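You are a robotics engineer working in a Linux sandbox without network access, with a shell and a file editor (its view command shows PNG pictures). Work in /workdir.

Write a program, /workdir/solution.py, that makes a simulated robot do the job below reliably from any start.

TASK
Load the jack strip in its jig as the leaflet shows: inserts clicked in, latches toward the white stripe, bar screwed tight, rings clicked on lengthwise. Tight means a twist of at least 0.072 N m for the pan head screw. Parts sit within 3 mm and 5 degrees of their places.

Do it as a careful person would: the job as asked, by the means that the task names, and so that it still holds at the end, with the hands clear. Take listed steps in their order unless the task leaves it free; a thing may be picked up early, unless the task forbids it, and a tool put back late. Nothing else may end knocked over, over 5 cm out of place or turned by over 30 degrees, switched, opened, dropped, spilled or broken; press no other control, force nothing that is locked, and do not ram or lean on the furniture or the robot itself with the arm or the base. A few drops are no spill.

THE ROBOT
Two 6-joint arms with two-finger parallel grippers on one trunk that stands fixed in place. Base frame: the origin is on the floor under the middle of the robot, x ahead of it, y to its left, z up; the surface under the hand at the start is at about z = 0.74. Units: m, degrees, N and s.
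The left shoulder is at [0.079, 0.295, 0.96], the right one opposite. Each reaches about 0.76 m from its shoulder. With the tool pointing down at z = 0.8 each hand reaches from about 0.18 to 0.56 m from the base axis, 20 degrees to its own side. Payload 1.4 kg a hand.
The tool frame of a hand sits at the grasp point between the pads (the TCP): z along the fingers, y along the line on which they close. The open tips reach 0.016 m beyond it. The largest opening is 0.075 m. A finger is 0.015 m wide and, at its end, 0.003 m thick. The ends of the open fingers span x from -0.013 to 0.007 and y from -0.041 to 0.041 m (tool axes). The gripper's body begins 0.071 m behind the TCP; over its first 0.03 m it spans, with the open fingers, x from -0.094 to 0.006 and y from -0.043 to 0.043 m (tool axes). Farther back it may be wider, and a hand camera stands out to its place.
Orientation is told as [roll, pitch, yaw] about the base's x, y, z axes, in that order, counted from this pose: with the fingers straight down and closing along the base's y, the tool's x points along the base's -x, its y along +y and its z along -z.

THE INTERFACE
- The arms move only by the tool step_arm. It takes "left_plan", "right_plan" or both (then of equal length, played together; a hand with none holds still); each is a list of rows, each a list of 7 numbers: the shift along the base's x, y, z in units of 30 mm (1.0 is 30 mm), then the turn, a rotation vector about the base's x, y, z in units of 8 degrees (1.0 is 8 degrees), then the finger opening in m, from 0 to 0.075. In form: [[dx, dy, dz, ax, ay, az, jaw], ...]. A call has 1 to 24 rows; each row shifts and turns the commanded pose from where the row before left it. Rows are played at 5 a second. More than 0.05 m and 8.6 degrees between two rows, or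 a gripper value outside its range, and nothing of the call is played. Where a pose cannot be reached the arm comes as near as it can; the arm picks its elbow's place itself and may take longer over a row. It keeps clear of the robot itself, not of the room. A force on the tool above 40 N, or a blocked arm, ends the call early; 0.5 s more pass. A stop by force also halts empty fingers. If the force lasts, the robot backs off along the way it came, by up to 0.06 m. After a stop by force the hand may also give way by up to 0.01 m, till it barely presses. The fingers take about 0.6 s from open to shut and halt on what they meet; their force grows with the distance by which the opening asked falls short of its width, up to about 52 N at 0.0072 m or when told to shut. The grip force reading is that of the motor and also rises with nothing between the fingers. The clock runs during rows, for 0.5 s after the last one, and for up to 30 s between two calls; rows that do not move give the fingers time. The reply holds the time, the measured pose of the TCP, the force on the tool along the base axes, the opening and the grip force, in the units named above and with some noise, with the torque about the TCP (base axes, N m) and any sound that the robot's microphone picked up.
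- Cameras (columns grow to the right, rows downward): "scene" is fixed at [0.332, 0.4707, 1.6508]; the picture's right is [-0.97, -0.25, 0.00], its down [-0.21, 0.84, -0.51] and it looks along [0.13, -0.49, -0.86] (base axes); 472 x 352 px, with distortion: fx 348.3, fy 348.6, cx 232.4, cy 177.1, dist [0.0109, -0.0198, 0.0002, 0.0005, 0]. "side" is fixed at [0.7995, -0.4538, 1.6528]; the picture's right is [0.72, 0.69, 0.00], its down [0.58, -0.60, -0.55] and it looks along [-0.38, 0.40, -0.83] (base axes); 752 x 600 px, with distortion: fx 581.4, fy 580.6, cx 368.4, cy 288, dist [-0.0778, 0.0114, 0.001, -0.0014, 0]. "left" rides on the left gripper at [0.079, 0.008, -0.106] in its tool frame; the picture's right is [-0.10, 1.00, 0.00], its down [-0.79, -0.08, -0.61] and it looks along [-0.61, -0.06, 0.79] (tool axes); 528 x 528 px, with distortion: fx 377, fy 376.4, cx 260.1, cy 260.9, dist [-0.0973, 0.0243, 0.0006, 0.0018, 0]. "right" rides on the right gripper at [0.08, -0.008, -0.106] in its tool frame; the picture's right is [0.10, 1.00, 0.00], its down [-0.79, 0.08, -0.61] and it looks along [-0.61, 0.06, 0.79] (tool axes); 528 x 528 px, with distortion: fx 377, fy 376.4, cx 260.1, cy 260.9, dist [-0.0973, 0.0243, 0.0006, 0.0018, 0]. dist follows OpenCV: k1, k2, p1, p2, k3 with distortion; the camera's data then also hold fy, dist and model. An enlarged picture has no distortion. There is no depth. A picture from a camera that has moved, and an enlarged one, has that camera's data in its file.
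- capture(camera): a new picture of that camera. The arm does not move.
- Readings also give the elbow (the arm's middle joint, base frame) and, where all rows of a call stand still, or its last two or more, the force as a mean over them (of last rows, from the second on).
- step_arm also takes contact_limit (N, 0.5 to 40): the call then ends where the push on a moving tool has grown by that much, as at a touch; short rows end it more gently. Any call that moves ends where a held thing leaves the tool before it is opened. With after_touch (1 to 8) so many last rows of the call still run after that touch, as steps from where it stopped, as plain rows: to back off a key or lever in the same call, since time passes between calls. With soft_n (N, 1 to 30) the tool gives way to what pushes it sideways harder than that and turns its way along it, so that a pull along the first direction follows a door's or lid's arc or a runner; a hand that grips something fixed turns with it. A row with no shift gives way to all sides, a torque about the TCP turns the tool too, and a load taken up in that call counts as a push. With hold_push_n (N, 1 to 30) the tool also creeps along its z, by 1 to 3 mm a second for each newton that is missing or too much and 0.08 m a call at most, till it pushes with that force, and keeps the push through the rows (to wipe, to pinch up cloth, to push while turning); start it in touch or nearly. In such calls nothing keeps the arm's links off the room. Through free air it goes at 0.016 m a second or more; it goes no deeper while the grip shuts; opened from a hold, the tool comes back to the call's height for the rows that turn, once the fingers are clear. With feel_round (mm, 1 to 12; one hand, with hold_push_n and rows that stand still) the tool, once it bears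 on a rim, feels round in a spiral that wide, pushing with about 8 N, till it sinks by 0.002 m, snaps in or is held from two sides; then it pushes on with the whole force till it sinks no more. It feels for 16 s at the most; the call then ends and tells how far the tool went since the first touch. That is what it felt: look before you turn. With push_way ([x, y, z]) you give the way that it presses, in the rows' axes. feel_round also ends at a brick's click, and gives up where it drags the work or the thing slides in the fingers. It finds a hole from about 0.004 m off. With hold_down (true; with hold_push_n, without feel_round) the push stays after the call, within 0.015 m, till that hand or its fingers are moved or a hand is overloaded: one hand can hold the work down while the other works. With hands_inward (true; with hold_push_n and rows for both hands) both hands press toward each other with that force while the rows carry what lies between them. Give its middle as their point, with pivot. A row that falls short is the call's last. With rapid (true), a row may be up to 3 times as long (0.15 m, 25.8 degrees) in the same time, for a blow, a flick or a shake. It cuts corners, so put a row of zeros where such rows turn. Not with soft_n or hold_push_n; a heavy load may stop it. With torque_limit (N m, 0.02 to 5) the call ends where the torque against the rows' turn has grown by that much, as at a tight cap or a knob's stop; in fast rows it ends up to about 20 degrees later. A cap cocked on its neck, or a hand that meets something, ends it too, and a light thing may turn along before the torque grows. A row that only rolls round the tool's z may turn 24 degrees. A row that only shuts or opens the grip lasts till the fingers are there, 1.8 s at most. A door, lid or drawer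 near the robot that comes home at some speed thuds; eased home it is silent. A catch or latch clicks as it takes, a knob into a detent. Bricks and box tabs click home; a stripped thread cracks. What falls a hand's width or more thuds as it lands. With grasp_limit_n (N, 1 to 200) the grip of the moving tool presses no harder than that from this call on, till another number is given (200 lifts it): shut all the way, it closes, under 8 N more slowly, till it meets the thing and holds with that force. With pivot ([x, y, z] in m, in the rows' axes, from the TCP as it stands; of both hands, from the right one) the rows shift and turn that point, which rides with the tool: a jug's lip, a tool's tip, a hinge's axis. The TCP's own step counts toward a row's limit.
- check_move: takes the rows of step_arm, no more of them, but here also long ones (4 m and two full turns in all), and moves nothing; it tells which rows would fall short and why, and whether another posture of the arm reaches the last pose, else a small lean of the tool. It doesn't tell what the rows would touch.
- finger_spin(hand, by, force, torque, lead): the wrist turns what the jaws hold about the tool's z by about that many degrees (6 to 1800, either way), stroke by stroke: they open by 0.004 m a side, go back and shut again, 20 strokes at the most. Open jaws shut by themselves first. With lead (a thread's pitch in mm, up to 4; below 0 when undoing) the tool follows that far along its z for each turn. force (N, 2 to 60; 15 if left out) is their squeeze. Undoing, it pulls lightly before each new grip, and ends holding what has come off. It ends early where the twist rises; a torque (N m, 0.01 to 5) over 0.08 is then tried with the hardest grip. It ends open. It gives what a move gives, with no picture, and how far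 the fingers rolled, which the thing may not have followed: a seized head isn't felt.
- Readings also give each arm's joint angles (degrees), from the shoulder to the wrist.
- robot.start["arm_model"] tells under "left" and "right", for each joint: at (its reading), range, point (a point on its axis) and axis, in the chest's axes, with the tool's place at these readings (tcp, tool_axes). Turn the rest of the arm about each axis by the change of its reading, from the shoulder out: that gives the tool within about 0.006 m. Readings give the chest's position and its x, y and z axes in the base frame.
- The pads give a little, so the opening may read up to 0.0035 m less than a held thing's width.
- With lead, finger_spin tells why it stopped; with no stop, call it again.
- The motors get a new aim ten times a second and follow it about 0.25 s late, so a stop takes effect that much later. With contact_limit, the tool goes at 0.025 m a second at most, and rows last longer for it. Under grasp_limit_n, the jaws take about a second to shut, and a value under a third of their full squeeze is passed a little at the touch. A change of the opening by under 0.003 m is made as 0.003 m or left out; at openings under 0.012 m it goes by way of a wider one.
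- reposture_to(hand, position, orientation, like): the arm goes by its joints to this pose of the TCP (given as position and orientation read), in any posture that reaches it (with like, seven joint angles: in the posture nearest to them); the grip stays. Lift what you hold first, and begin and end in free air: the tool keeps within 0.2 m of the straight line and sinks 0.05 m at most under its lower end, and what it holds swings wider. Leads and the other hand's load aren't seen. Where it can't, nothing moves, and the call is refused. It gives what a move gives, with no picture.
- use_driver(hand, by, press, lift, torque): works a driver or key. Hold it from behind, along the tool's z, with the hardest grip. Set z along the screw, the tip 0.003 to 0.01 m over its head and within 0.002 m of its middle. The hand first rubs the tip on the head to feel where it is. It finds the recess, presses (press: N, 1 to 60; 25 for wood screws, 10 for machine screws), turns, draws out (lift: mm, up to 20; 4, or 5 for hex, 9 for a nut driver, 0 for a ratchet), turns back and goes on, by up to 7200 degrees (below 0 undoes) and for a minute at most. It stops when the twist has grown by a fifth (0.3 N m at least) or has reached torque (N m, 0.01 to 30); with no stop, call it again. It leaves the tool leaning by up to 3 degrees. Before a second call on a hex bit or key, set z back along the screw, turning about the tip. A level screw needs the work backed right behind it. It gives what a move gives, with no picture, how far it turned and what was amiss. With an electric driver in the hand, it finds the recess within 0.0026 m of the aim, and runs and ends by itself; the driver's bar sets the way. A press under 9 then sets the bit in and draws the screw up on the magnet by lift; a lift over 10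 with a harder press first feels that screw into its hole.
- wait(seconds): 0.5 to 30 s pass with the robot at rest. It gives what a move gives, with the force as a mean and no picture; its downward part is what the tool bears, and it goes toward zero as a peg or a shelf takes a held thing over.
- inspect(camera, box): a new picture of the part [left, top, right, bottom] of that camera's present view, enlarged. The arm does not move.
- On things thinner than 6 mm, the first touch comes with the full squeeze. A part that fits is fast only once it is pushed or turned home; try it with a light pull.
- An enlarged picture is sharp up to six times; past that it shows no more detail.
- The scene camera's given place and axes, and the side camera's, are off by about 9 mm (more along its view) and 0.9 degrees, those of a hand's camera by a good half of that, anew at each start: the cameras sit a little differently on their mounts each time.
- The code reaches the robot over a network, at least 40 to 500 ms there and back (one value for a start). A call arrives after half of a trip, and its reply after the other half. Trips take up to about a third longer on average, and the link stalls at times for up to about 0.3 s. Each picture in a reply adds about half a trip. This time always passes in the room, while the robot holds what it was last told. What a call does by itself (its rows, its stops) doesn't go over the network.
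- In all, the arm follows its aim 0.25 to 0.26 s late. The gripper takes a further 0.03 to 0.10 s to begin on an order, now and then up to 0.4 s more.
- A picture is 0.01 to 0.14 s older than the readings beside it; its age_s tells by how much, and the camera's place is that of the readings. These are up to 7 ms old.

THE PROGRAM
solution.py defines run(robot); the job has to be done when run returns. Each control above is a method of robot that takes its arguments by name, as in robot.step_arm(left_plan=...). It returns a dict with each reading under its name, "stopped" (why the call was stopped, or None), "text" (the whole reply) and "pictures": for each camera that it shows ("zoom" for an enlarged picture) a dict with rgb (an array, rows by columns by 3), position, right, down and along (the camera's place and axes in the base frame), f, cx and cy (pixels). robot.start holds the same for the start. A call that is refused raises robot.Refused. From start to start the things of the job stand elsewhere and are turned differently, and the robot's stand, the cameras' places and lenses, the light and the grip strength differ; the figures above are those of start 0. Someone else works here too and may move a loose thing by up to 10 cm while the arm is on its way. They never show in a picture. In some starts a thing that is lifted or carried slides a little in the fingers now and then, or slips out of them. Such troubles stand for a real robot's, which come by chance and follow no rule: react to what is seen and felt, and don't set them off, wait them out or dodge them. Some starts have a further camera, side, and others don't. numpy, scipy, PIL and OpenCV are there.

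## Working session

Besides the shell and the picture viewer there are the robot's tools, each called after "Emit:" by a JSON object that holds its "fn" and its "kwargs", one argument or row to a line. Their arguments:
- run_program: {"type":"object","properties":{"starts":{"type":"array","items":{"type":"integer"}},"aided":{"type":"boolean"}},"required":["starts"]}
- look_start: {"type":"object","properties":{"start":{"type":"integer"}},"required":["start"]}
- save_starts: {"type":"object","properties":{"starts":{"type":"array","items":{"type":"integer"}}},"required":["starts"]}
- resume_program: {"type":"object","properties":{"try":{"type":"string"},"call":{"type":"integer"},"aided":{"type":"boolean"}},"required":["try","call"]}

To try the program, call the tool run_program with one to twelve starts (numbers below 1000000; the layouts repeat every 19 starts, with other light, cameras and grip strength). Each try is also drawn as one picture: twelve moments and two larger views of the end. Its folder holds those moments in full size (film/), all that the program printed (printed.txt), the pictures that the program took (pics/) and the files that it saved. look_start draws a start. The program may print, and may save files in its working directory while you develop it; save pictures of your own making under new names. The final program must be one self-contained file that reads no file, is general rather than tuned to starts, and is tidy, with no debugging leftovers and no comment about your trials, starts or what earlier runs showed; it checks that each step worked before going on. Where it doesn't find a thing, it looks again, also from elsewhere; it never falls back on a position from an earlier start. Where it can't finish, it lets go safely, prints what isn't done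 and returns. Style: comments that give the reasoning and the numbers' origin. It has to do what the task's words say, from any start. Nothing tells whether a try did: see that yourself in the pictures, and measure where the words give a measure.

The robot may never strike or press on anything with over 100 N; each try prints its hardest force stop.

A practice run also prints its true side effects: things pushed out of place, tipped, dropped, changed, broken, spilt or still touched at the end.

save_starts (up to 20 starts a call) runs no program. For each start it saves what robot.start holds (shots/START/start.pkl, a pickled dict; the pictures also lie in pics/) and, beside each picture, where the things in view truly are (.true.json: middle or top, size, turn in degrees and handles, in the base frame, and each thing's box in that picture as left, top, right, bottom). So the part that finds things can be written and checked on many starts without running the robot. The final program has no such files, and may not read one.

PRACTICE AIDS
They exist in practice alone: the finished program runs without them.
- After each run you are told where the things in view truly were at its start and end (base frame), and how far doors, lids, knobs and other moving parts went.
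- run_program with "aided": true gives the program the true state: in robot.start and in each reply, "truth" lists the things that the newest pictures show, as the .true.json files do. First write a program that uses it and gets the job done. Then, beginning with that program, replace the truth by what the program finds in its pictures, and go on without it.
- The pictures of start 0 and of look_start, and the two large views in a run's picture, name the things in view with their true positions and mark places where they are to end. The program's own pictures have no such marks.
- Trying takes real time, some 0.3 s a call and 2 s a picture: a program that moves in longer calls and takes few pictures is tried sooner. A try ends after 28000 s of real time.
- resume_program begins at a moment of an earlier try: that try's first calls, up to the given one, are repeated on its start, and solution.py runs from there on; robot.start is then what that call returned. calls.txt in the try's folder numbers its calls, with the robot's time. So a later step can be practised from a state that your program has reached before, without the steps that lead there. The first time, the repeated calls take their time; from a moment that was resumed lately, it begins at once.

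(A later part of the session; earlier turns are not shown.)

```bash
cd /workdir && cat src/80_plans.py src/50_arm.py src/60_ground.py
```

```text
# ---------------------------------------------------------------------------
# Planning: which hand takes a thing, how, and where it sets it down
# ---------------------------------------------------------------------------

HOVER = 25 * MM   # a hand takes its close looks from this far above where it grips or lets go
REGRIP = 8.0      # what setting a thing down on its way costs, in the units of Grips.costs


def grip_sites(kind):
    """A point of the thing, the hand's yaws, the width there, the point's x and z in the tool's frame, a cost."""
    if kind == "bar":   # held anywhere but at its middle, it droops
        return [((0, 0, 7), (90,), 16.1, (0, 12), 0)]
    if kind == "ring":
        return [((0, 0, 30), (0,), 12, (0, 10), 0), ((0, 0, 22), (90,), 30, (0, 12), 4)]
    if kind == "screw":   # the jaws spit out a head that is less than 3 mm inside the pads' edges
        places = ((0, 10), 0), ((2.5, 11.2), 1), ((-3, 11.2), 1), ((0, 12), 4), ((3.3, 12.4), 7), ((-4, 12.4), 7)
        return [((0, 0, SCREW_SHANK + 2), (0,), 9, place, cost) for place, cost in places]
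    if kind == "white":
        return [((0, 0, 28.5), (0, 90, 180, -90), 9.4, (0, 12), 1),
                ((0, 0, 15), (90, -90), 21, (0, 12), 0), ((0, 0, 15), (0, 180), 16.4, (0, 12), 0)]
    top = INSERT_TOPS[kind]
    return [((0, 0, top - 5), (90, -90), 21, (0, 12), 0), ((0, 0, top - 2.5), (90, -90), 21, (0, 12), 2.5),
            ((0, 0, top - 8), (0, 180), 16.4, (0, 12), 0)]


class Grips:
    """All the ways in which a hand can hold one kind of thing."""

    def __init__(self, kind):
        ways = [(shift(*np.multiply(point, MM)) @ facing(yaw, tilt) @ shift(-x * MM, 0, -z * MM), width * MM, cost)
                for point, yaws, width, (x, z), cost in grip_sites(kind)
                for yaw in yaws for tilt in range(-180, 180, 5)]
        self.frames, self.widths, self.dislikes = map(np.array, zip(*ways))
        symmetry = {"bar": 180, "ring": 180, "screw": 15}.get(kind, 360)
        self.alike = np.array([spin(Z, yaw) for yaw in range(0, 360, symmetry)])
        self.headroom = HOVER   # the arm has to reach this much higher too

    def only(self, frame, width):
        """The one grip in which the thing is held now. It is a little off the planned one, so less has to do."""
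        grips = copy.copy(self)
        grips.frames, grips.widths, grips.dislikes = frame[None], np.array([width]), np.zeros(1)
        grips.headroom = HOVER / 2
        return grips

    def costs(self, arm, ground, frames, spare):
        """For each frame of the thing and each grip: the cost, and the tool's frame. The jaws open spare a side."""
        tools = np.array(frames)[:, None, None] @ self.alike @ self.frames[:, None]
        lean = np.degrees(np.arccos(np.clip(-tools[..., 2, 2], -1, 1)))
        costs = np.where((lean < 62) & (abs(tools[..., 2, 1]) < 0.35), (lean / 30) ** 2, np.inf)
        costs += 30 * abs(tools[..., 2, 1])
        # From low down the camera sees glare, and tells distances along the bench badly.
        elevation = np.degrees(np.arcsin(tools[..., 2, :3] @ unit(arm.mount[:3, 3])))
        costs += (np.maximum(25 - elevation, 0) / 7) ** 2
        for rise in (0, self.headroom):
            open_ = np.isfinite(costs)
            if open_.any():
                slack = arm.postures(shift(z=rise) @ tools[open_])[1]
                strain = (np.maximum(12 - slack, 0) / 6) ** 2 + (np.maximum(8 - slack, 0) / 2.5) ** 2
                costs[open_] += np.where(slack > 1, strain, np.inf)
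        for width in np.unique(self.widths):
            open_ = np.isfinite(costs) & (self.widths == width)[:, None]
            if open_.any():
                rooms = ground.room(tools[open_], hand_cloud(arm, width - MM, width + 2 * spare), [0, 2, 5]) / MM
                costs[open_] += np.where(rooms[0] > -4, (2, 0.4, 0.15) @ np.clip(-rooms, 0, 8), np.inf)
        best = costs.argmin(-1)
        return costs.min(-1), np.take_along_axis(tools, best[..., None, None, None], 2)[:, :, 0]


GRIPS = {kind: Grips(kind) for kind in (*INSERT_TOPS, "bar", "ring", "screw")}
ROOMY, SNUG = 6 * MM, 3 * MM   # how far each jaw stands off a thing on the table, and in the strip


class Route:
    """The cheapest way to get a thing to its seat, if need be by way of stops where it is gripped anew."""

    def __init__(self, arms, ground, kind, seat, stops):
        self.arms, self.ground, self.grips, self.shape = arms, ground, GRIPS[kind], SHAPES[kind]
        self.seat, self.stops = seat, list(stops)
        seating = [self.grips.costs(arm, ground, [seat], SNUG)[0][0] for arm in arms]
        self.onward = 2 * np.array(seating) + self.grips.dislikes   # by arm and grip; the seat matters most
        if self.stops:
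            stopping = np.stack([self.grips.costs(arm, ground, stops, ROOMY)[0] for arm in arms], 1)
            for _ in range(3):
                self.from_stops = (stopping + self.onward).min((1, 2)) + REGRIP
                by_stops = (stopping + self.from_stops[:, None, None]).min(0) + self.grips.dislikes
                self.onward = np.minimum(self.onward, by_stops)

    def taking(self, frame):
        """Cost, arm, tool frame and width of the best grip on the thing where it lies."""
        # Far from the strip a thing may seem to lie some millimetres too low, and the table with it.
        sunk = shift(z=min(carry(frame, self.shape.points)[:, 2].min() - TABLE, 0))
        choices = []
        for arm, onward in zip(self.arms, self.onward):
            costs, tools = self.grips.costs(arm, self.ground, [inverse(sunk) @ frame], ROOMY)
            costs = costs[0] + onward
            choices.append((costs.min(), arm, sunk @ tools[0, costs.argmin()], self.grips.widths[costs.argmin()]))
        return min(choices, key=lambda choice: choice[0])

    def leaving(self, arm, hold, width, regrip):
        """The cost and the frame of the best place for a thing that is held so, and whether that is its seat."""
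        grips = self.grips.only(inverse(hold), width)
        costs, tools = grips.costs(arm, self.ground, [self.seat], SNUG)
        choices = [(np.inf if regrip else 2 * costs[0, 0], tools[0, 0] @ hold, True)]
        if self.stops:
            costs, tools = grips.costs(arm, self.ground, self.stops, ROOMY)
            costs = costs[:, 0] + np.minimum(self.from_stops, 1000)
            choices.append((costs.min(), tools[costs.argmin(), 0] @ hold, False))
        log('leaving', [c[0] for c in choices])  #DEV
        return min(choices, key=lambda choice: choice[0])


# ---------------------------------------------------------------------------
# The arms. The world's frame is the strip's: each arm learns from pictures of
# the strip where it stands and how far its readings are off.
# ---------------------------------------------------------------------------

TABLE = -28 * MM                # the jig holds the plate this far above the table
TABLE_IN_BASE = 0.74            # from the robot's description
JOINTS = [0, 1, 3, 4, 5, 6]     # the third of the seven angles belongs to no joint
ROW_UNITS = spread(30, 8)
LAG = spread((9, 9, 13), 2)     # a tool that trails its aim by more is held up by something


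class Trouble(Exception):
    """A step did not work."""


def squared(frame):
    """A frame whose axes were given with few digits, made square again."""
    return pose(turn(turn_vector(frame[:3, :3])), frame[:3, 3])


def camera_frame(data):
    return squared(pose(np.array([data["right"], data["down"], data["along"]]).T, data["position"]))


def damped(step):
    """Joints that stick and slip make small steps twice as long, so the first 2 mm and 0.6 degrees count half."""
    return step - np.clip(step, -spread(2, 0.6), spread(2, 0.6)) / 2


class Chain:
    """An arm's joints as the robot describes them. Works on stacks of postures and frames."""

    def __init__(self, start, side):
        model = start["arm_model"][side]
        chest = pose(np.array(start["chest axes"]).T, start["chest position"])
        self.zero = np.radians(model["at"])[JOINTS]
        self.limits = np.radians(model["range"])[JOINTS].T
        self.limits[0, 2] = np.radians(29)   # with a straighter elbow the arm shakes by a centimetre
        self.tool = squared(chest @ pose(np.array(model["tool_axes"]).T, model["tcp"]))
        self.points = carry(chest, model["point"])[JOINTS]
        self.axes = unit(np.array(model["axis"])[JOINTS] @ chest[:3, :3].T)
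        self.twists = np.zeros((6, 4, 4))
        self.twists[:, :3, :3] = np.cross(np.eye(3), self.axes[:, None])
        self.twists[:, :3, 3] = np.cross(self.points, self.axes)

    def forward(self, angles):
        """The tool's frames and their Jacobians."""
        frames, axes, points = np.tile(np.eye(4), (len(angles), 1, 1)), [], []
        for twist, axis, point, angle in zip(self.twists, self.axes, self.points, (angles - self.zero).T):
            axes.append(frames[:, :3, :3] @ axis)
            points.append(frames[:, :3, :3] @ point + frames[:, :3, 3])
            angle = angle[:, None, None]
            frames = frames @ (np.eye(4) + np.sin(angle) * twist + (1 - np.cos(angle)) * (twist @ twist))
        frames = frames @ self.tool
        columns = np.concatenate([np.cross(axes, frames[:, :3, 3] - np.array(points)), axes], -1)
        return frames, np.moveaxis(columns, 0, -1)

    def solve(self, goals, limits):
        """The postures within limits that come nearest to the goals, and whether they reach them."""
        angles = np.tile(np.radians([0.0, 30, 80, 60, 90, 0]), (len(goals), 1))   # hand down, elbow up
        scale = np.array([1, 1, 1, 0.2, 0.2, 0.2])   # a radian counts as the hand's length
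        open_ = np.arange(len(goals))
        for _ in range(24):
            if not len(open_):
                break
            now = angles[open_]
            frames, jacobians = self.forward(now)
            misses = (gap(goals[open_], frames) * scale)[..., None]
            slopes = np.swapaxes(jacobians, 1, 2) * scale
            # Damping that grows with the miss keeps the search calm where a goal is out of reach.
            damping = (1e-5 + 0.05 * (misses ** 2).sum(1, keepdims=True)) * np.eye(6)
            for _ in range(2):   # the second time without the joints that would pass their limits
                steps = np.linalg.solve(slopes @ np.swapaxes(slopes, 1, 2) + damping, slopes @ misses)[..., 0]
                slopes *= np.where(steps > 0, now < limits[1], now > limits[0])[..., None]
            steps *= np.minimum(1, 0.5 / (np.abs(steps).max(1, keepdims=True) + 1e-12))
            angles[open_] = np.clip(now + steps, *limits)
            open_ = open_[np.linalg.norm(misses, axis=(1, 2)) > 0.03 * MM]
        return angles, ~np.isin(np.arange(len(goals)), open_)


class Arm:
    # What is unknown about an arm, with spreads that add up to the errors in the robot's description:
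    # the strip's pose in the base frame, the zeros of the joints, and the camera's seat on the hand.
    DOUBTS = np.r_[spread((1000, 1000, 10), (0.4, 0.4, 1000)),
                   np.radians([0.5, 0.5, 0.5, 4, 2, 3]), spread(5, 0.4)]

    def __init__(self, robot, side):
        self.robot, self.side = robot, side
        self.outward = 1 if side == "left" else -1
        self.chain = Chain(robot.start, side)
        self._note(robot.start)
        self.command, self.jaw = self.reading, WIDE_OPEN
        self.clicked = False
        self.lens = robot.start["pictures"][side]
        self.given_mount = inverse(self.reading) @ camera_frame(self.lens)
        self.sightings, self.finger_sighting = [], None
        self.expected = np.r_[0, 0, TABLE_IN_BASE - TABLE, np.zeros(15)]
        self._assume(self.expected)

    # --- where the hand truly is

    def _assume(self, errors):
        self.errors = errors
        self.stand = inverse(stepped(pose(turn(errors[5] * Z)), np.r_[errors[:5], 0]))
        self.offsets = errors[6:12]
        self.mount = stepped(self.given_mount, errors[12:])

    def _angles(self, read_frame):
        return self.chain.solve(read_frame[None], self.chain.limits + [[-0.3], [0.3]])[0][0]   # soft joints overshoot

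    def placed(self, angles):
        """The true tool frames for postures as the motors read them."""
        return self.stand @ self.chain.forward(angles + self.offsets)[0]

    def postures(self, frames):
        """Motor angles for true tool frames, and the degrees left to the nearest limit (below 0: no way)."""
        angles, reached = self.chain.solve(inverse(self.stand) @ np.array(frames), self.chain.limits + self.offsets)
        angles = angles - self.offsets
        slack = np.minimum(angles - self.chain.limits[0], self.chain.limits[1] - angles).min(1)
        return angles, np.where(reached, np.degrees(slack), -90)

    def reaches(self, frames, slack):
        return (self.postures(frames)[1] > slack).all()

    @property
    def tool(self):
        return self.placed(self._angles(self.reading)[None])[0]

    @property
    def aim(self):
        """Where the tool would be if the soft joints followed their command exactly."""
        return self.placed(self._angles(self.command)[None])[0]

    def anchor(self, error=None):
        """Takes out an error that a picture has shown at this posture; with none, goes back to the calibration."""
        if error is None:
            self._assume(self.errors)
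        else:
            self.stand = inverse(error) @ self.stand

    def learn_fingers(self, picture, fit):
        self.finger_sighting = inverse(picture.camera) @ fit.frame
        self._calibrate()

    def learn_strip(self, picture, fit):
        # Play in the joints leaves about 0.7 mm and 0.13 degrees that no calibration explains.
        covariance = np.linalg.inv(fit.weight + np.eye(6)) + np.diag(spread(0.7, 0.13) ** 2)
        self.sightings.append((self._angles(self.reading), inverse(picture.camera) @ fit.frame,
                               np.linalg.inv(np.linalg.cholesky(covariance))))
        if len(self.sightings) == 1:
            strip = inverse(self.stand) @ fit.frame
            self.errors = np.r_[strip[:3, 3], 0, 0, np.arctan2(strip[1, 0], strip[0, 0]), self.errors[6:]]
        self._calibrate()

    def _calibrate(self):
        def misses(errors):
            self._assume(errors)
            parts = [(errors - self.expected) / self.DOUBTS]
            if self.finger_sighting is not None:   # the fingers are fitted to about 0.3 mm
                parts.append((self.mount @ self.finger_sighting)[:3, 3] / (0.3 * MM))
            if self.sightings:
                angles, strips, scales = map(np.array, zip(*self.sightings))
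                parts.append(scales @ gap(self.placed(angles) @ self.mount @ strips, np.eye(4))[..., None])
            return np.concatenate([part.ravel() for part in parts])

        self._assume(least_squares(misses, self.errors, loss="soft_l1", f_scale=2, max_nfev=40).x)
        log('calib', self.side, len(self.sightings), self.errors[:6] * U, np.degrees(self.offsets), self.errors[12:] * U, 'worst', np.abs(misses(self.errors)).max().round(1))  #DEV

    # --- moving

    def _note(self, reply):
        rotation = Rotation.from_euler("xyz", reply[f"{self.side}_orientation"], degrees=True).as_matrix()
        self.reading = pose(rotation @ FINGERS_DOWN, reply[f"{self.side}_position"])
        self.opening = reply[f"{self.side}_opening"]
        self.force = np.array(reply[f"{self.side}_contact_force"])
        self.reply = reply

    def play(self, angles, jaw=None, pace=40, rest=0, **options):
        """Moves through postures, at most pace mm a row. Tells whether it got to the end."""
        self.jaw = self.jaw if jaw is None else float(np.clip(jaw, 0, WIDE_OPEN))
        rows, angles = [], np.clip(angles, *self.chain.limits)
        # A stretched arm swings its elbow far for a short step, and then shakes: a degree counts as 5 mm.
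        swings = np.degrees(abs(np.diff(angles, axis=0, prepend=[self._angles(self.command)]))[:, :3].max(1))
        for frame, swing in zip(self.chain.forward(angles)[0], swings):
            step = gap(frame, self.command)
            length = max(np.linalg.norm(step[:3]) / MM, 5 * swing)
            count = int(max(length / pace, np.linalg.norm(step[3:] / ROW_UNITS[3:]))) + 1
            rows += [[*(step / count / ROW_UNITS).tolist(), self.jaw]] * count
            self.command = frame
        rows += [[0.0] * 6 + [self.jaw]] * rest
        for first in range(0, len(rows), 24):
            self._note(self.robot.step_arm(**{f"{self.side}_plan": rows[first:first + 24]}, **options))
            self.clicked |= "snap" in self.reply["text"]
            trace(self, len(rows), options)  #DEV
            if self.reply["stopped"] or "out of reach" in self.reply["text"]:
                self.command = self.reading   # a call that ends early leaves the command where the tool is
                return False
        return True

    def move(self, frame, **options):
        """Aims the tool at a true frame, along a straight line."""
        return self.play(self.postures([frame])[0], **options)

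    def correct(self, frame, **options):
        """Changes the aim by what the tool lacks to a frame."""
        aim = stepped(self.aim, damped(gap(frame, self.tool)))
        return self.move(stepped(frame, np.clip(gap(aim, frame), -LAG, LAG)), **options)

    def settle(self, frame, within, tries=6):
        """Corrects till the tool is within so many millimetres of a frame, along its own axes."""
        for _ in range(tries):
            if (abs(carry(inverse(frame), self.tool[:3, 3])) < np.multiply(within, MM)).all():
                break
            self.correct(frame, pace=5)

    def rise(self, height, **options):
        return self.move(shift(z=height) @ self.aim, **options)

    def feel_in(self, force):
        """Feels round for a hole below and pushes home. The robot then leaves its command where the
        tool has got to, or, if it found nothing, 5 mm lower."""
        unfinished = self.move(self.aim, rest=10, hold_push_n=force, push_way=[0, 0, -1], feel_round=3)
        self.command = shift(z=-5 * MM * unfinished) @ self.reading

    def reset_aim(self):
        """Rows only add to the robot's command; this sets it. For use in free air."""
        position, orientation, like = (self.reply[f"{self.side}_{name}"]
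                                       for name in ("position", "orientation", "joint angles"))
        self._note(self.reply)
        with contextlib.suppress(self.robot.Refused):   # at the very end of its reach the old command has to do
            reply = self.robot.reposture_to(hand=self.side, position=position, orientation=orientation, like=like)
            self.command = self.reading
            self._note(reply)
            trace(self, 0, 'reset')  #DEV

    def grip(self, jaw, **options):
        return self.move(self.aim, jaw=jaw, **options)

    # --- looking

    def look(self, point=None, width=None, past_fingers=True):
        """A picture about width metres wide at a point, or of the whole view."""
        box = [0, 0, *(np.array(self.lens["rgb"].shape[1::-1]) - 1)]
        if point is not None:
            seen = carry(inverse(self.tool @ self.mount), point)
            flat = seen[:2] / seen[2]
            flat *= 1 + self.lens["dist"][0] * min(flat @ flat, 1)
            half = np.clip(width / seen[2] * self.lens["f"], box[2] / 6, box[2]) / 2   # sharp up to six times
            middle = np.clip(flat * self.lens["f"] + (self.lens["cx"], self.lens["cy"]), half, np.array(box[2:]) - half)
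            box = [*(middle - half), *(middle + half)]
        data = self.robot.inspect(camera=self.side, box=[int(round(edge)) for edge in box])["pictures"]["zoom"]
        self.reading = camera_frame(data) @ inverse(self.given_mount)   # the arm may have crept since
        tool = self.tool
        blinds = [(make_hand(self.opening), tool)] if past_fingers else []
        return numbered(self, data, Picture(data, tool @ self.mount, blinds))  #DEV
        return Picture(data, tool @ self.mount, blinds)


# ---------------------------------------------------------------------------
# Room to move: a map of how high things stand
# ---------------------------------------------------------------------------

class Thing:
    def __init__(self, kind, frame):
        self.kind, self.shape, self.frame = kind, SHAPES[kind], frame
        self.base = None      # the strip or holder that it sits in
        self.sure = 0.0       # evidence that an insert's latch is on the side that its frame says
        self.askew = False    # it leans on something
        self.done = False

    def __iter__(self):
        return iter((self.shape, self.frame))

    @property
    def middle(self):
        return carry(self.frame, self.shape.middle)


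class Ground:
    """The height of what stands on the bench, in cells of a millimetre."""

    CORNER, CELLS = np.array([-0.35, -0.6]), (650, 1200)

    def __init__(self, things, clutter=None):
        self.heights = np.full(self.CELLS, TABLE, np.float32)
        if clutter is not None:
            self.heights[clutter] += 32 * MM   # as thick as a screwdriver's handle
        pieces = [carry(frame, piece.points) for shape, frame in things for piece in shape.pieces]
        known = np.full(self.CELLS, TABLE, np.float32)
        for corners in sorted(pieces, key=lambda corners: corners[:, 2].max()):
            cv2.fillConvexPoly(known, cv2.convexHull(np.stack(self.cells(corners)[::-1], -1)), corners[:, 2].max())
        self.heights = np.maximum(self.heights, known)
        self.widened = {}

    @classmethod
    def cells(cls, points):
        cells = np.clip(((points[..., :2] - cls.CORNER) / MM).round(), 0, np.array(cls.CELLS) - 1).astype(np.int32)
        return cells[..., 0], cells[..., 1]

    def within(self, margin):
        """The greatest height within margin millimetres of each cell."""
        if margin not in self.widened:
            disc = cv2.getStructuringElement(cv2.MORPH_ELLIPSE, (2 * margin + 1,) * 2)
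            self.widened[margin] = cv2.dilate(self.heights, disc)
        return self.widened[margin]

    def room(self, frames, points, margins):
        """For each margin (mm) and frame: how far the points, carried by it, stay above what is near."""
        rooms = []
        for batch in np.array_split(np.asarray(frames, np.float32), len(frames) // 200 + 1):
            carried = points.astype(np.float32) @ np.swapaxes(batch[:, :3, :3], 1, 2) + batch[:, None, :3, 3]
            cells = self.cells(carried)
            rooms.append([(carried[..., 2] - self.within(margin)[cells]).min(1) for margin in margins])
        return np.hstack(rooms)

    def roomiest(self, spots):
        """Of some spots, those farthest from anything first."""
        free = cv2.distanceTransform((self.heights < TABLE + MM).astype(np.uint8), cv2.DIST_L2, 3)
        return spots[np.argsort(-np.minimum(free[self.cells(spots)], 80), kind="stable")]


def hand_cloud(arm, *openings):
    """Points on the fingers at these openings, on the gripper's body and on the camera."""
    points = [Shape([Piece(block((-94, 6), (-45, 45), (-101, -50)), "black")]).cloud(12 * MM),
              carry(arm.mount, block((-15, 15), (-15, 15), (-25, 5)) * MM)]
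    for opening in openings:
        pieces, half = finger_pieces(opening + 1.5 * MM, "black"), opening / MM / 2
        # Behind its pad a finger has a heel that touches things sooner than its looks suggest.
        pads = [Piece(block(xs, (s * half, s * (half + 3.5)), zs), "black")
                for xs, zs in (((-8, 7), (10.5, PAD)), ((-16, 7), (2, 10.5))) for s in (-1, 1)]
        points += [Shape(pads + pieces[:2]).cloud(2.5 * MM), Shape(pieces[2:]).cloud(7 * MM)]
    points = np.vstack(points)
    return points[np.unique((points / MM).round(), axis=0, return_index=True)[1]]


def yaw_of(tool):
    return heading(tool @ pose(FINGERS_DOWN))


def facing(yaw, tilt):
    """The tool's frame at orientation [0, tilt, yaw]. A tilt below 0 lowers the camera."""
    return spin(Z, yaw) @ spin(Y, tilt) @ pose(FINGERS_DOWN)
```

```bash
cd /workdir/dev && cat e23.py; cat l.sh; W=170 ./l.sh 031_start75 125 215 | head -150
```

```text
class J2(Job):
    tries = 0
    def miss(self, arm, goal, in_view=False):
        m = super().miss(arm, goal, in_view)
        if self.held.kind == 'screw' and (arm.tool @ self.hold)[2, 3] < 0.0455:
            screw = self.held
            if not in_view:
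                p = self.close_up(arm, screw, 0.02)
                noted('own', p, 'screw', screw.frame, 0.0, self.others(screw))
            w = self.watch(screw.middle)
            self.tie(w, screw, 0.14)
            p = self.close_up(w, screw, 0.02)
            f = Fit(p, screw.shape, screw.frame, spread(1.5, 3), self.others(screw), (12, 6, 3))
            noted('side', p, 'screw', f.frame, f.score, self.others(screw), moved=str(gap(f.frame, screw.frame) * U), guess=screw.frame, blinds=p.blinds[-1][1], opening=[arm.opening])
        return m
    def recover(self, step):
        self.tries += 1
        if self.tries > 3:
            raise RuntimeError('enough')
        super().recover(step)
    def tighten(self, screw, post):
        arm, yaws = self.stroke_yaws(post)
        self.measure_head(arm, screw, post, crosswise(yaws))
def run(robot):
    robot = Recorder(robot); job = J2(robot)
    S = leaflet()
    def step(name): return next(s for s in S if s.name.endswith(name))
    try:
        job.calibrate(); job.survey()
        job.install(step('bar'))
        job.install(step('left screw'))
        job.install(step('right screw'))
    except Exception as trouble:
        print(trouble)
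    robot.save(); job.stand_down(); robot.save()
#!/bin/bash
# l.sh run from to [grep]
awk -v a=$2 -v b=$3 '{c=substr($2,2)+0} c>=a&&c<=b' /workdir/runs/$1/log.txt | grep -E "${4:-.}" | sed -E "s/'stopped in.*//; s/np.float64//g; s/ +/ /g; s/^ ?[0-9.]+ //" | cut -c1-${W:-220}
c125 TRUE cable support bar [0.505, -0.001, 0.81] -90.00 1
c125 mv l 4 [-1.2 5.4 54.4] lag [-0.5 0.8 1. 0.3 0.2 -0.3] F [ 4.1 -1.5 2.9] T [0.23, 0.07, -0.02] jaw 15.30 60.30 
c126 fit tie p85 strip [ 0.1 0.8 0.6 0. -0. 0. ] 0.58 [0.1 0.8 0.6]
c127 fit tie p87 strip [-0. -0. 0.1 -0. 0. -0. ] 0.63 [-0.02 -0.03 0.07]
c127 fit side p88 bar [ 0.1 -0.5 36.4 -0.1 -0.1 179.9] 0.62 [0.01 0.25 0.34 0.11 0. 0.01]
c127 miss [ 0.07 -0.55 1.07 0.04 -0.08 -0.12]
c127 over [ 0.07 -0.55 1.07 0.04 -0.08 -0.12]
c128 mv l 2 [-1.6 4.8 53.3] lag [-0.8 0.7 3.1 0.3 0.1 -0.2] F [ 8.4 -4.1 5.6] T [0.24, 0.04, -0.02] jaw 15.30 60.30 
c129 TRUE cable support bar [0.505, -0.001, 0.81] -90.00 0
c129 mv l 3 [-1.7 4.4 51.6] lag [-0.9 0.3 1.4 0.2 -0. -0.3] F [ 1.5 -0.9 1.3] T [0.08, 0.05, 0.0] jaw 28.30 0.00 
c130 mv l 2 [-0.7 4.8 53.2] lag [ 0. 0.5 -1.7 0.1 -0.2 -0.3] F [-0.1 0.2 -1.2] T [0.04, -0.07, 0.02] jaw 28.30 0.10 
c131 mv l 4 [-0.4 4.6 76.8] lag [ 0.7 0.3 -2.2 -0. -0.3 -0.3] F [ 9.7 -4.6 -1.2] T [0.04, -0.04, -0.04] jaw 28.30 0.10 
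c132 mv l 0 [-0.7 4.7 76. ] lag [-0.3 0.1 -0.8 0.1 0.1 -0. ] F [ 6.8 -3. 0.4] T [-0.02, 0.05, -0.02] jaw 28.30 0.20 reset 
c133 fit tie p89 strip [ 0. -0.1 0. -0. 0. -0. ] 0.64 [ 0.01 -0.12 0.04]
c133 fit side p90 bar [ 0. -0.5 35.6 0. -0.2 179.9] 0.61 [ 0.03 -0.51 0.28 0.11 0. -0.1 ]
c133 RELEASED bar [ 0.03 -0.51 0.28 0.11 0. -0.1 ]
c133 STEP the left screw 0
c133 take screw 3.25 left 9.00 [ 0. 10. -105.]
c133 travel right height 179.04
c134 mv r 25 [-294.9 -442.7 178.3] lag [ 1.5 -0.3 -0.8 0. -0.1 0.1] F [ 1.7 -0.1 1. ] T [-0.04, -0.07, -0.02] jaw 75.00 0.10 
c135 mv r 25 [-294.9 -442.7 178.3] lag [ 1.5 -0.3 -0.8 0. -0.1 0.1] F [ 2.1 -1.5 0.9] T [-0.02, -0.05, 0.01] jaw 75.00 0.00 
c135 travel left height 89.99
c136 mv l 35 [ 90.5 356.5 81.2] lag [-0.8 -1.8 51.2 -0.1 -0.4 -0.2] F [9.3 0.5 0.9] T [-0.02, 0.07, 0.05] jaw 21.30 0.20 
c137 mv l 35 [ 90.5 357.1 29.7] lag [-1.4 -1.1 -0.3 -0.1 0.2 -0.1] F [-4.1 -0.4 0.5] T [-0.06, 0.02, 0.01] jaw 21.30 0.00 
c138 fit holder p91 screw holder [ 95.3 336.5 -12.4 -0.3 0.3 -180. ] 0.59 [ 2.21 -1.16 -0.64 0.23 0.55 0.29]
c139 fit spot p92 screw [ 95.5 361.5 -17.6 -0.2 1.4 -179.9] 0.56 [ 0.19 0.25 0.38 0.73 -0.07 -0.03]
c140 mv l 2 [ 94.6 356.3 15.9] lag [ 0.2 -0.6 1.2 -0.4 0. -0.2] F [-7.5 1.2 0.3] T [-0.04, 0.01, -0.03] jaw 21.30 0.00 
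c141 mv l 3 [ 94.6 356.7 6.1] lag [ 0.3 -0.5 1.6 -0.6 0.2 -0.2] F [ 0. -0.2 1.4] T [-0.05, 0.07, -0.06] jaw 21.30 0.00 
c142 mv l 1 [ 94.3 357.8 6.3] lag [0.1 0.5 2.3 0.5 0.1 0. ] F [ 5.9 -0.4 2.5] T [-0.08, -0.02, -0.07] jaw 21.30 0.10 
c143 mv l 1 [ 94.1 358.2 6. ] lag [-0.1 1.4 2.7 0.9 -0.3 0.1] F [ 7.9 -0.1 1.9] T [-0.05, -0.05, -0.03] jaw 21.30 0.10 
c144 fit head p93 screw [ 95.7 362.1 -17.5 0.1 1.6 -180. ] 0.64 [ 1.33 -1.09 12.17] [ 3.07 0.06 11.21]
c145 mv l 1 [ 94.1 358.4 5.6] lag [ 0.6 2.1 2.9 1.1 -0.3 0.2] F [-8.1 -1.2 3.3] T [0.05, -0.02, -0.02] jaw 21.30 0.00 
c146 mv l 1 [ 94.2 358.1 5.4] lag [ 0.5 2.6 3.1 1.3 -0.3 0.3] F [-8.5 0.2 2.4] T [0.08, -0.08, 0.04] jaw 21.30 0.00 
c147 mv l 1 [ 94.2 358. 5.4] lag [ 0.4 3.1 3.4 1.3 -0.5 0.3] F [-1.8 -0.4 3.6] T [0.06, -0.13, 0.04] jaw 21.30 0.00 
c148 mv l 1 [ 94.2 358. 5.5] lag [ 0.3 3.6 3.9 1.5 -0.6 0.4] F [-2.1 0. 3.6] T [0.05, -0.11, 0.02] jaw 21.30 0.10 
c149 mv l 1 [ 94.5 357.2 5.5] lag [ 0.4 3.4 4.2 1.4 -0.2 0.4] F [-8.6 0.2 3.7] T [0.06, -0.07, 0.03] jaw 21.30 0.20 
c150 fit head p94 screw [ 95.6 360.9 -17.8 0.2 1.7 -180. ] 0.61 [ 1.57 -1.08 11.68] [ 1.89 0.19 11.23]
c151 mv l 2 [ 94.5 357.2 5.5] lag [1. 3.4 4.5 1.4 0. 0.4] F [-7.9 0.4 4. ] T [0.06, -0.08, 0.01] jaw 21.30 0.10 
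c152 fit head p95 screw [ 95.7 360.9 -17.8 0.3 1.6 -180. ] 0.61 [ 1.57 -1.08 11.67] [ 1.87 0.1 11.3 ]
c153 mv l 2 [ 94.3 357.5 5.4] lag [ 1.4 3.6 4.6 1.4 -0.5 0.4] F [ 6.9 -0.6 4.9] T [-0.03, -0.09, 0.05] jaw 21.30 0.10 
c154 mv l 1 [ 94.3 356.8 5.3] lag [ 1.2 3.3 4.8 1.4 -0.6 0.4] F [ 2.8 -0.1 4. ] T [0.0, -0.06, 0.06] jaw 21.30 0.00 
c155 mv l 2 [ 94.2 357.3 5.1] lag [ 0.9 3.8 4.9 1.4 -0.5 0.4] F [-9.6 0.3 4.3] T [0.05, -0.09, 0.05] jaw 21.30 0.10 
c156 mv l 1 [ 94.4 357.1 5.1] lag [ 0.8 3.8 5. 1.4 -0.4 0.5] F [-8.3 0.7 4.5] T [0.01, -0.13, 0.01] jaw 21.30 0.00 
c156 at grip [-0.32 0.29 0.31 0.04 0.13 0.07]
c157 TRUE pan head screw [0.602, 0.359, 0.759] -85.00 19
c157 mv l 4 [ 96. 356.3 5. ] lag [ 2.4 3. 4.9 1.2 -0.7 0.2] F [-6.2 1.1 5.2] T [0.0, -0.07, 0.06] jaw 8.00 43.40 
c157 gripped [ 1.26 -0.53 0.24 -0.23 -0.2 -0.2 ]
c158 TRUE pan head screw [0.6, 0.359, 0.78] -85.00 20
c158 mv l 5 [ 94.8 356.3 28. ] lag [ 0.1 -0.5 -1.8 -0.2 0.2 -0.1] F [10.5 0.2 -2.1] T [0.0, -0.01, -0.02] jaw 8.00 43.30 
c159 fit held p96 screw [ 93.5 361. 6.7 -28.6 10.7 -175.7] 0.54 [-0.72 -3.76 -1.48 19.11 1.22 1.65] [-0.07 -3.76 21.66]
c159 leaving [(inf)]
c159 travel left height 79.27
c160 TRUE pan head screw [0.439, 0.094, 0.829] -15.00 18
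c160 mv l 52 [-65.2 93.4 76.5] lag [105.6 100.3 64.6 1.6 -2.6 -35. ] F [ 7.7 -3.6 -0.9] T [0.06, 0.02, -0.03] jaw 8.00 43.40 
c161 TRUE pan head screw [0.334, -0.007, 0.772] 20.00 21
c161 mv l 52 [-171.4 -8.2 18.7] lag [ 0.4 -1. 9.3 0.2 -0.2 -0.3] F [-0.6 0.9 1.9] T [-0.01, 0.02, -0.02] jaw 8.00 43.10 
c162 TRUE pan head screw [0.333, -0.007, 0.764] 20.00 21
c162 mv l 52 [-172. -7.5 10.2] lag [-0.3 -0.3 0.8 0.2 -0.2 -0.3] F [-0.3 -0.4 1.7] T [0.04, 0.03, -0.02] jaw 8.00 42.60 
c163 TRUE pan head screw [0.331, -0.007, 0.754] 20.00 21
c163 mv l 1 [-172.5 -6.8 0.8] lag [-0.8 0.3 1.4 -0.1 -0. -0.2] F [-2.5 1.4 2.4] T [0.07, -0.01, -0.01] jaw 8.00 42.90 
c164 TRUE pan head screw [0.332, -0.007, 0.747] 20.00 21
c164 mv l 4 [-171.9 -6.9 -7. ] lag [-0.5 0.3 3.1 -0.2 0.1 -0.2] F [-0.2 0.4 6.7] T [0.07, -0.08, 0.0] jaw 8.00 43.10 
c165 TRUE pan head screw [0.323, -0.01, 0.744] -117.00 76
c165 mv l 3 [-172.3 -6.8 -9.1] lag [-0.9 0.5 1. -0.1 0.2 -0.3] F [ 0.3 -0.3 1.5] T [0.08, 0.06, -0.02] jaw 21.00 0.00 
c166 mv l 2 [-171.9 -7.5 -7.8] lag [-0.8 -0.1 -2.8 -0. 0.2 -0.3] F [ 1.2 -2.1 -3.1] T [0.02, -0.01, 0.01] jaw 21.00 0.10 
c167 mv l 4 [-171.8 -7.4 17.4] lag [-0.7 -0.3 -2.4 0. 0.3 -0.4] F [ 0.3 -0.3 -2.9] T [-0.01, -0.08, -0.06] jaw 21.00 0.10 
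c168 mv l 0 [-171.6 -7.3 16.8] lag [ 0.2 0.1 -0.6 0. 0. 0. ] F [ 2.8 -2.9 -0.6] T [0.01, -0.01, -0.01] jaw 21.00 0.10 reset 
c168 TROUBLE it has to be taken in another grip
c168 STEP the left screw 1
c169 mv l 3 [-171.6 -7.2 16.8] lag [ 0.2 0.2 -0.6 0. 0. -0. ] F [ 3.4 -2.7 -0.9] T [0.0, 0.02, -0.01] jaw 21.00 0.00 
c170 mv l 3 [-171.8 -7.2 16.7] lag [ 0. 0.2 -0.7 0.1 0. -0. ] F [ 0.7 0.4 -0.4] T [0.0, 0.0, -0.01] jaw 28.10 0.00 
c171 mv l 1 [-172.4 -6.8 18.2] lag [-0.6 0.6 -2.3 0.1 0.1 -0. ] F [ 1. -0.4 -2.8] T [-0.03, -0.04, -0.03] jaw 28.10 0.20 
c172 mv l 3 [-171.8 -7.7 40.5] lag [-0.4 -0.1 -2.6 0.2 0.2 -0.1] F [ 0.8 -1.6 -3.4] T [-0.05, -0.05, 0.0] jaw 28.10 0.10 
c173 mv l 0 [-171.8 -7.9 39.8] lag [ 0. -0.1 -0.7 0. -0.1 0. ] F [ 2.1 -2.2 -0.8] T [0.04, -0.02, -0.02] jaw 28.10 0.10 reset 
c173 travel left height 40.47
c174 mv l 23 [-128.1 158.8 157. ] lag [-0.9 0.6 -1.1 0.4 0.3 0.2] F [-0.3 -0.4 -0.5] T [0.06, 0.02, 0.04] jaw 28.10 0.10 
c175 fit tie p97 strip [-0.2 1.4 -2.6 0.3 0. 0. ] 0.55 [-0.15 1.42 -2.58]
c175 fit perch p98 plate [-0.3 0.4 0.4 0.1 0.4 0.1] 0.49 [ 0.09 0.03 -0.1 -0.02 0.18 0.01]
c175 travel left height 158.08
c176 mv l 25 [-287.4 444.5 177.7] lag [ 1. 0.2 -0.6 -0.1 -0.4 -0.3] F [ 1. 0.2 -0.1] T [0.01, -0.04, -0.02] jaw 28.10 0.10 
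c177 mv l 25 [-287.4 444.5 177.7] lag [ 1. 0.2 -0.6 -0.1 -0.4 -0.3] F [1.4 0.1 1.6] T [-0.05, -0.05, 0.01] jaw 28.10 0.20 
c177 travel right height 162.53
c178 mv r 29 [-186. -11.1 163.6] lag [ 1.5 -2.6 1. 0.5 -0.2 0.2] F [-0.7 -1.6 -0.5] T [-0.02, 0.03, 0.03] jaw 75.00 0.00 
c179 mv r 29 [-188. -7.8 162.9] lag [-0.5 0.6 0.3 0.4 -0.1 0.1] F [-1.9 -1.7 -0.2] T [0.04, 0.04, 0.04] jaw 75.00 0.00 
c180 travel right height 56.56
c181 mv r 12 [-172.6 -5.3 57.8] lag [-1. 0.4 1.2 0.2 0.1 -0.2] F [-0.5 1. 1.1] T [-0.02, 0.05, -0.02] jaw 75.00 0.10 
c182 fit adopt p100 screw [-176.2 -10.8 -25. 53.4 -72.1 -87.5] 0.34 0.65
c182 travel right height 56.56
c183 mv r 22 [-167.6 -22.6 159.7] lag [ 0.3 0.1 -2.8 -0.1 -0.3 0.3] F [3.6 1.9 0.3] T [0.0, -0.02, 0.05] jaw 75.00 0.20 
c184 travel right height 49.00
c185 mv r 28 [-42.4 105.2 49.2] lag [-0.8 0.2 0.4 0.1 0.6 0.1] F [1.4 1.3 0.6] T [-0.02, 0.11, 0.07] jaw 75.00 0.10 
c186 mv r 28 [-42.5 105.1 48.9] lag [-0.9 0.1 0.1 0.1 0.6 0.1] F [-1. -1.6 0.3] T [0.01, 0.08, 0.05] jaw 75.00 0.10 
c187 fit adopt p102 screw [-22.8 72.5 4.7 64.9 54.6 66.2] 0.33 0.14
c187 fit adopt p102 screw [-17.1 70.1 2.4 1.9 14.6 13.2] 0.42 0.23
c187 travel right height 49.00
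c188 mv r 17 [-169.1 -5.2 54.1] lag [-0.3 -0.2 -2.5 -0.3 -0.2 -0. ] F [ 4.4 3.7 -1.9] T [-0.02, -0.03, 0.01] jaw 75.00 0.00 
c189 fit adopt p103 screw [-176.5 -12.3 -25.7 50. -76.2 -92.6] 0.37 0.71
c189 travel right height 56.56
c190 mv r 22 [-177.7 -22.9 161.3] lag [ 0.2 0.4 -1.1 -0. -0.1 -0.3] F [0.7 1. 0.3] T [-0.01, -0.03, -0.05] jaw 75.00 0.10 
c191 travel right height 56.63
c192 mv r 12 [-183.9 4.1 57.1] lag [ 1. -0.4 0.4 0.2 -0.1 0.2] F [ 0.1 -0.3 1.7] T [-0.05, 0.04, 0.05] jaw 75.00 0.20 
c193 fit adopt p105 screw [-177.8 -11.6 -25.7 48.5 -78.1 -94.7] 0.33 0.68
c193 travel right height 86.63
c194 mv r 22 [-11. -95.5 59.5] lag [-0. -1.2 1.4 -0.4 -0.2 -0.4] F [-0.2 -0.9 3.8] T [-0.08, 0.02, -0.03] jaw 75.00 0.10 
c195 fit adopt p106 screw [ -20.7 -106.1 3.7 0.5 -114.3 -138.6] 0.32 0.28
c195 travel right height 78.08
c196 mv r 32 [-210.8 -205.4 206. ] lag [23.1 7.3 -3.1 1.7 -0.9 10.2] F [1.6 0.8 2. ] T [0.04, -0.03, 0.04] jaw 75.00 0.00 
c197 mv r 32 [-233.3 -212. 207.4] lag [ 1.1 1. -1.6 0.3 -0.2 0.5] F [4. 0.9 0.8] T [0.06, -0.03, 0.04] jaw 75.00 0.00 
c198 scan p107
c199 fit adopt p108 blue [-154. -263.5 -31.1 0.2 0.3 101.2] 0.74 0.62
c199 fit latch p108 blue [-154. -263.5 -31.1 0.2 0.3 101.2] 0.52
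c200 fit adopt p109 green [-110. -319.6 -31. -0.3 0.3 -22.4] 0.58 0.76
c200 fit latch p109 green [-110. -319.6 -31. -0.3 0.3 -22.4] 2.00
c201 fit adopt p110 yellow [ -19.1 -318.7 -31.4 -0. 0.4 77.9] 0.68 0.69
c201 fit latch p110 yellow [ -19.1 -318.7 -31.4 -0. 0.4 77.9] 0.96
c202 fit adopt p111 yellow [ 24.7 -229.3 -31.4 -0.2 0. -13.9] 0.71 0.66
c202 fit latch p111 yellow [ 24.7 -229.3 -31.4 -0.2 0. -13.9] 2.01
c202 travel right height 198.55
c203 mv r 13 [-122.7 -190.9 198.7] lag [-2.8 0.6 0.3 0.2 0.4 0.1] F [-4.4 -2. -0.5] T [0.07, 0.03, 0.05] jaw 75.00 0.10 
c204 scan p112
c205 fit adopt p113 green [ 43.2 -302.4 -31.1 -0.1 0.3 -1.1] 0.64 0.82
c205 fit latch p113 green [ 43.2 -302.4 -31.1 -0.1 0.3 -1.1] 3.30
c206 fit adopt p114 ring holder [ 93.4 -270.4 -20.5 -0.3 -0.3 -179.9] 0.59 0.52
c206 fit adopt p114 ring [ 93.1 -245.2 -26.4 0.4 0.5 179.5] 0.72 0.92
c206 fit adopt p114 ring [ 93.4 -295.1 -26.2 0.4 0.5 179.4] 0.73 0.91
c207 fit adopt p115 white [ 75.3 -131.7 -30.5 -0.2 -0.1 -15.2] 0.67 0.63
c207 fit latch p115 white [ 75.3 -131.7 -30.5 -0.2 -0.1 -15.2] 4.16
c207 travel right height 181.24
c208 mv r 14 [ -4.9 -170.6 181.1] lag [-1.7 0.4 -0.1 0.2 0.1 -0.1] F [-4.6 -2.1 -2. ] T [0.07, 0.03, 0.01] jaw 75.00 0.00 
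c209 scan p116
c210 fit adopt p117 white [ 33.5 -439.1 -27.3 0. -0.1 4.6] 0.19 0.16
c211 fit adopt p118 white [ -12.3 -322.5 -34.7 0. 0. 75. ] 0.33 0.04
c211 travel right height 181.24
c212 mv r 17 [-154.5 9.5 180.1] lag [ 0.5 2.1 -2.3 0.6 0.4 0.4] F [4.1 3.9 1.6] T [0.08, 0.05, 0.05] jaw 75.00 0.10 
c213 scan p119
c213 travel right height 180.46
c214 mv r 21 [ -51.3 -274.5 178.7] lag [-1. 0.5 -1.8 -0. 0.3 0.2] F [-1.5 -0.5 -1.8] T [0.02, 0.04, 0.0] jaw 75.00 0.00 
c215 scan p120
```

```bash
cd /workdir; ls runs | tail -20
```

```text
## run 030: FINAL build of old/src9 (= old/final_030.py), starts 71-82: 11/12 (76 failed on left screw). Start numbers used 0-82.
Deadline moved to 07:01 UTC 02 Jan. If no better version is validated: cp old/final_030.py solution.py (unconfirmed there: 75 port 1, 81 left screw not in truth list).
029_start63
029_start65
030_start71
030_start72
030_start73
030_start74
030_start75
030_start76
030_start77
030_start78
030_start79
030_start80
030_start81
030_start82
031_start59
031_start65
031_start67
031_start72
031_start75
031_start76
```

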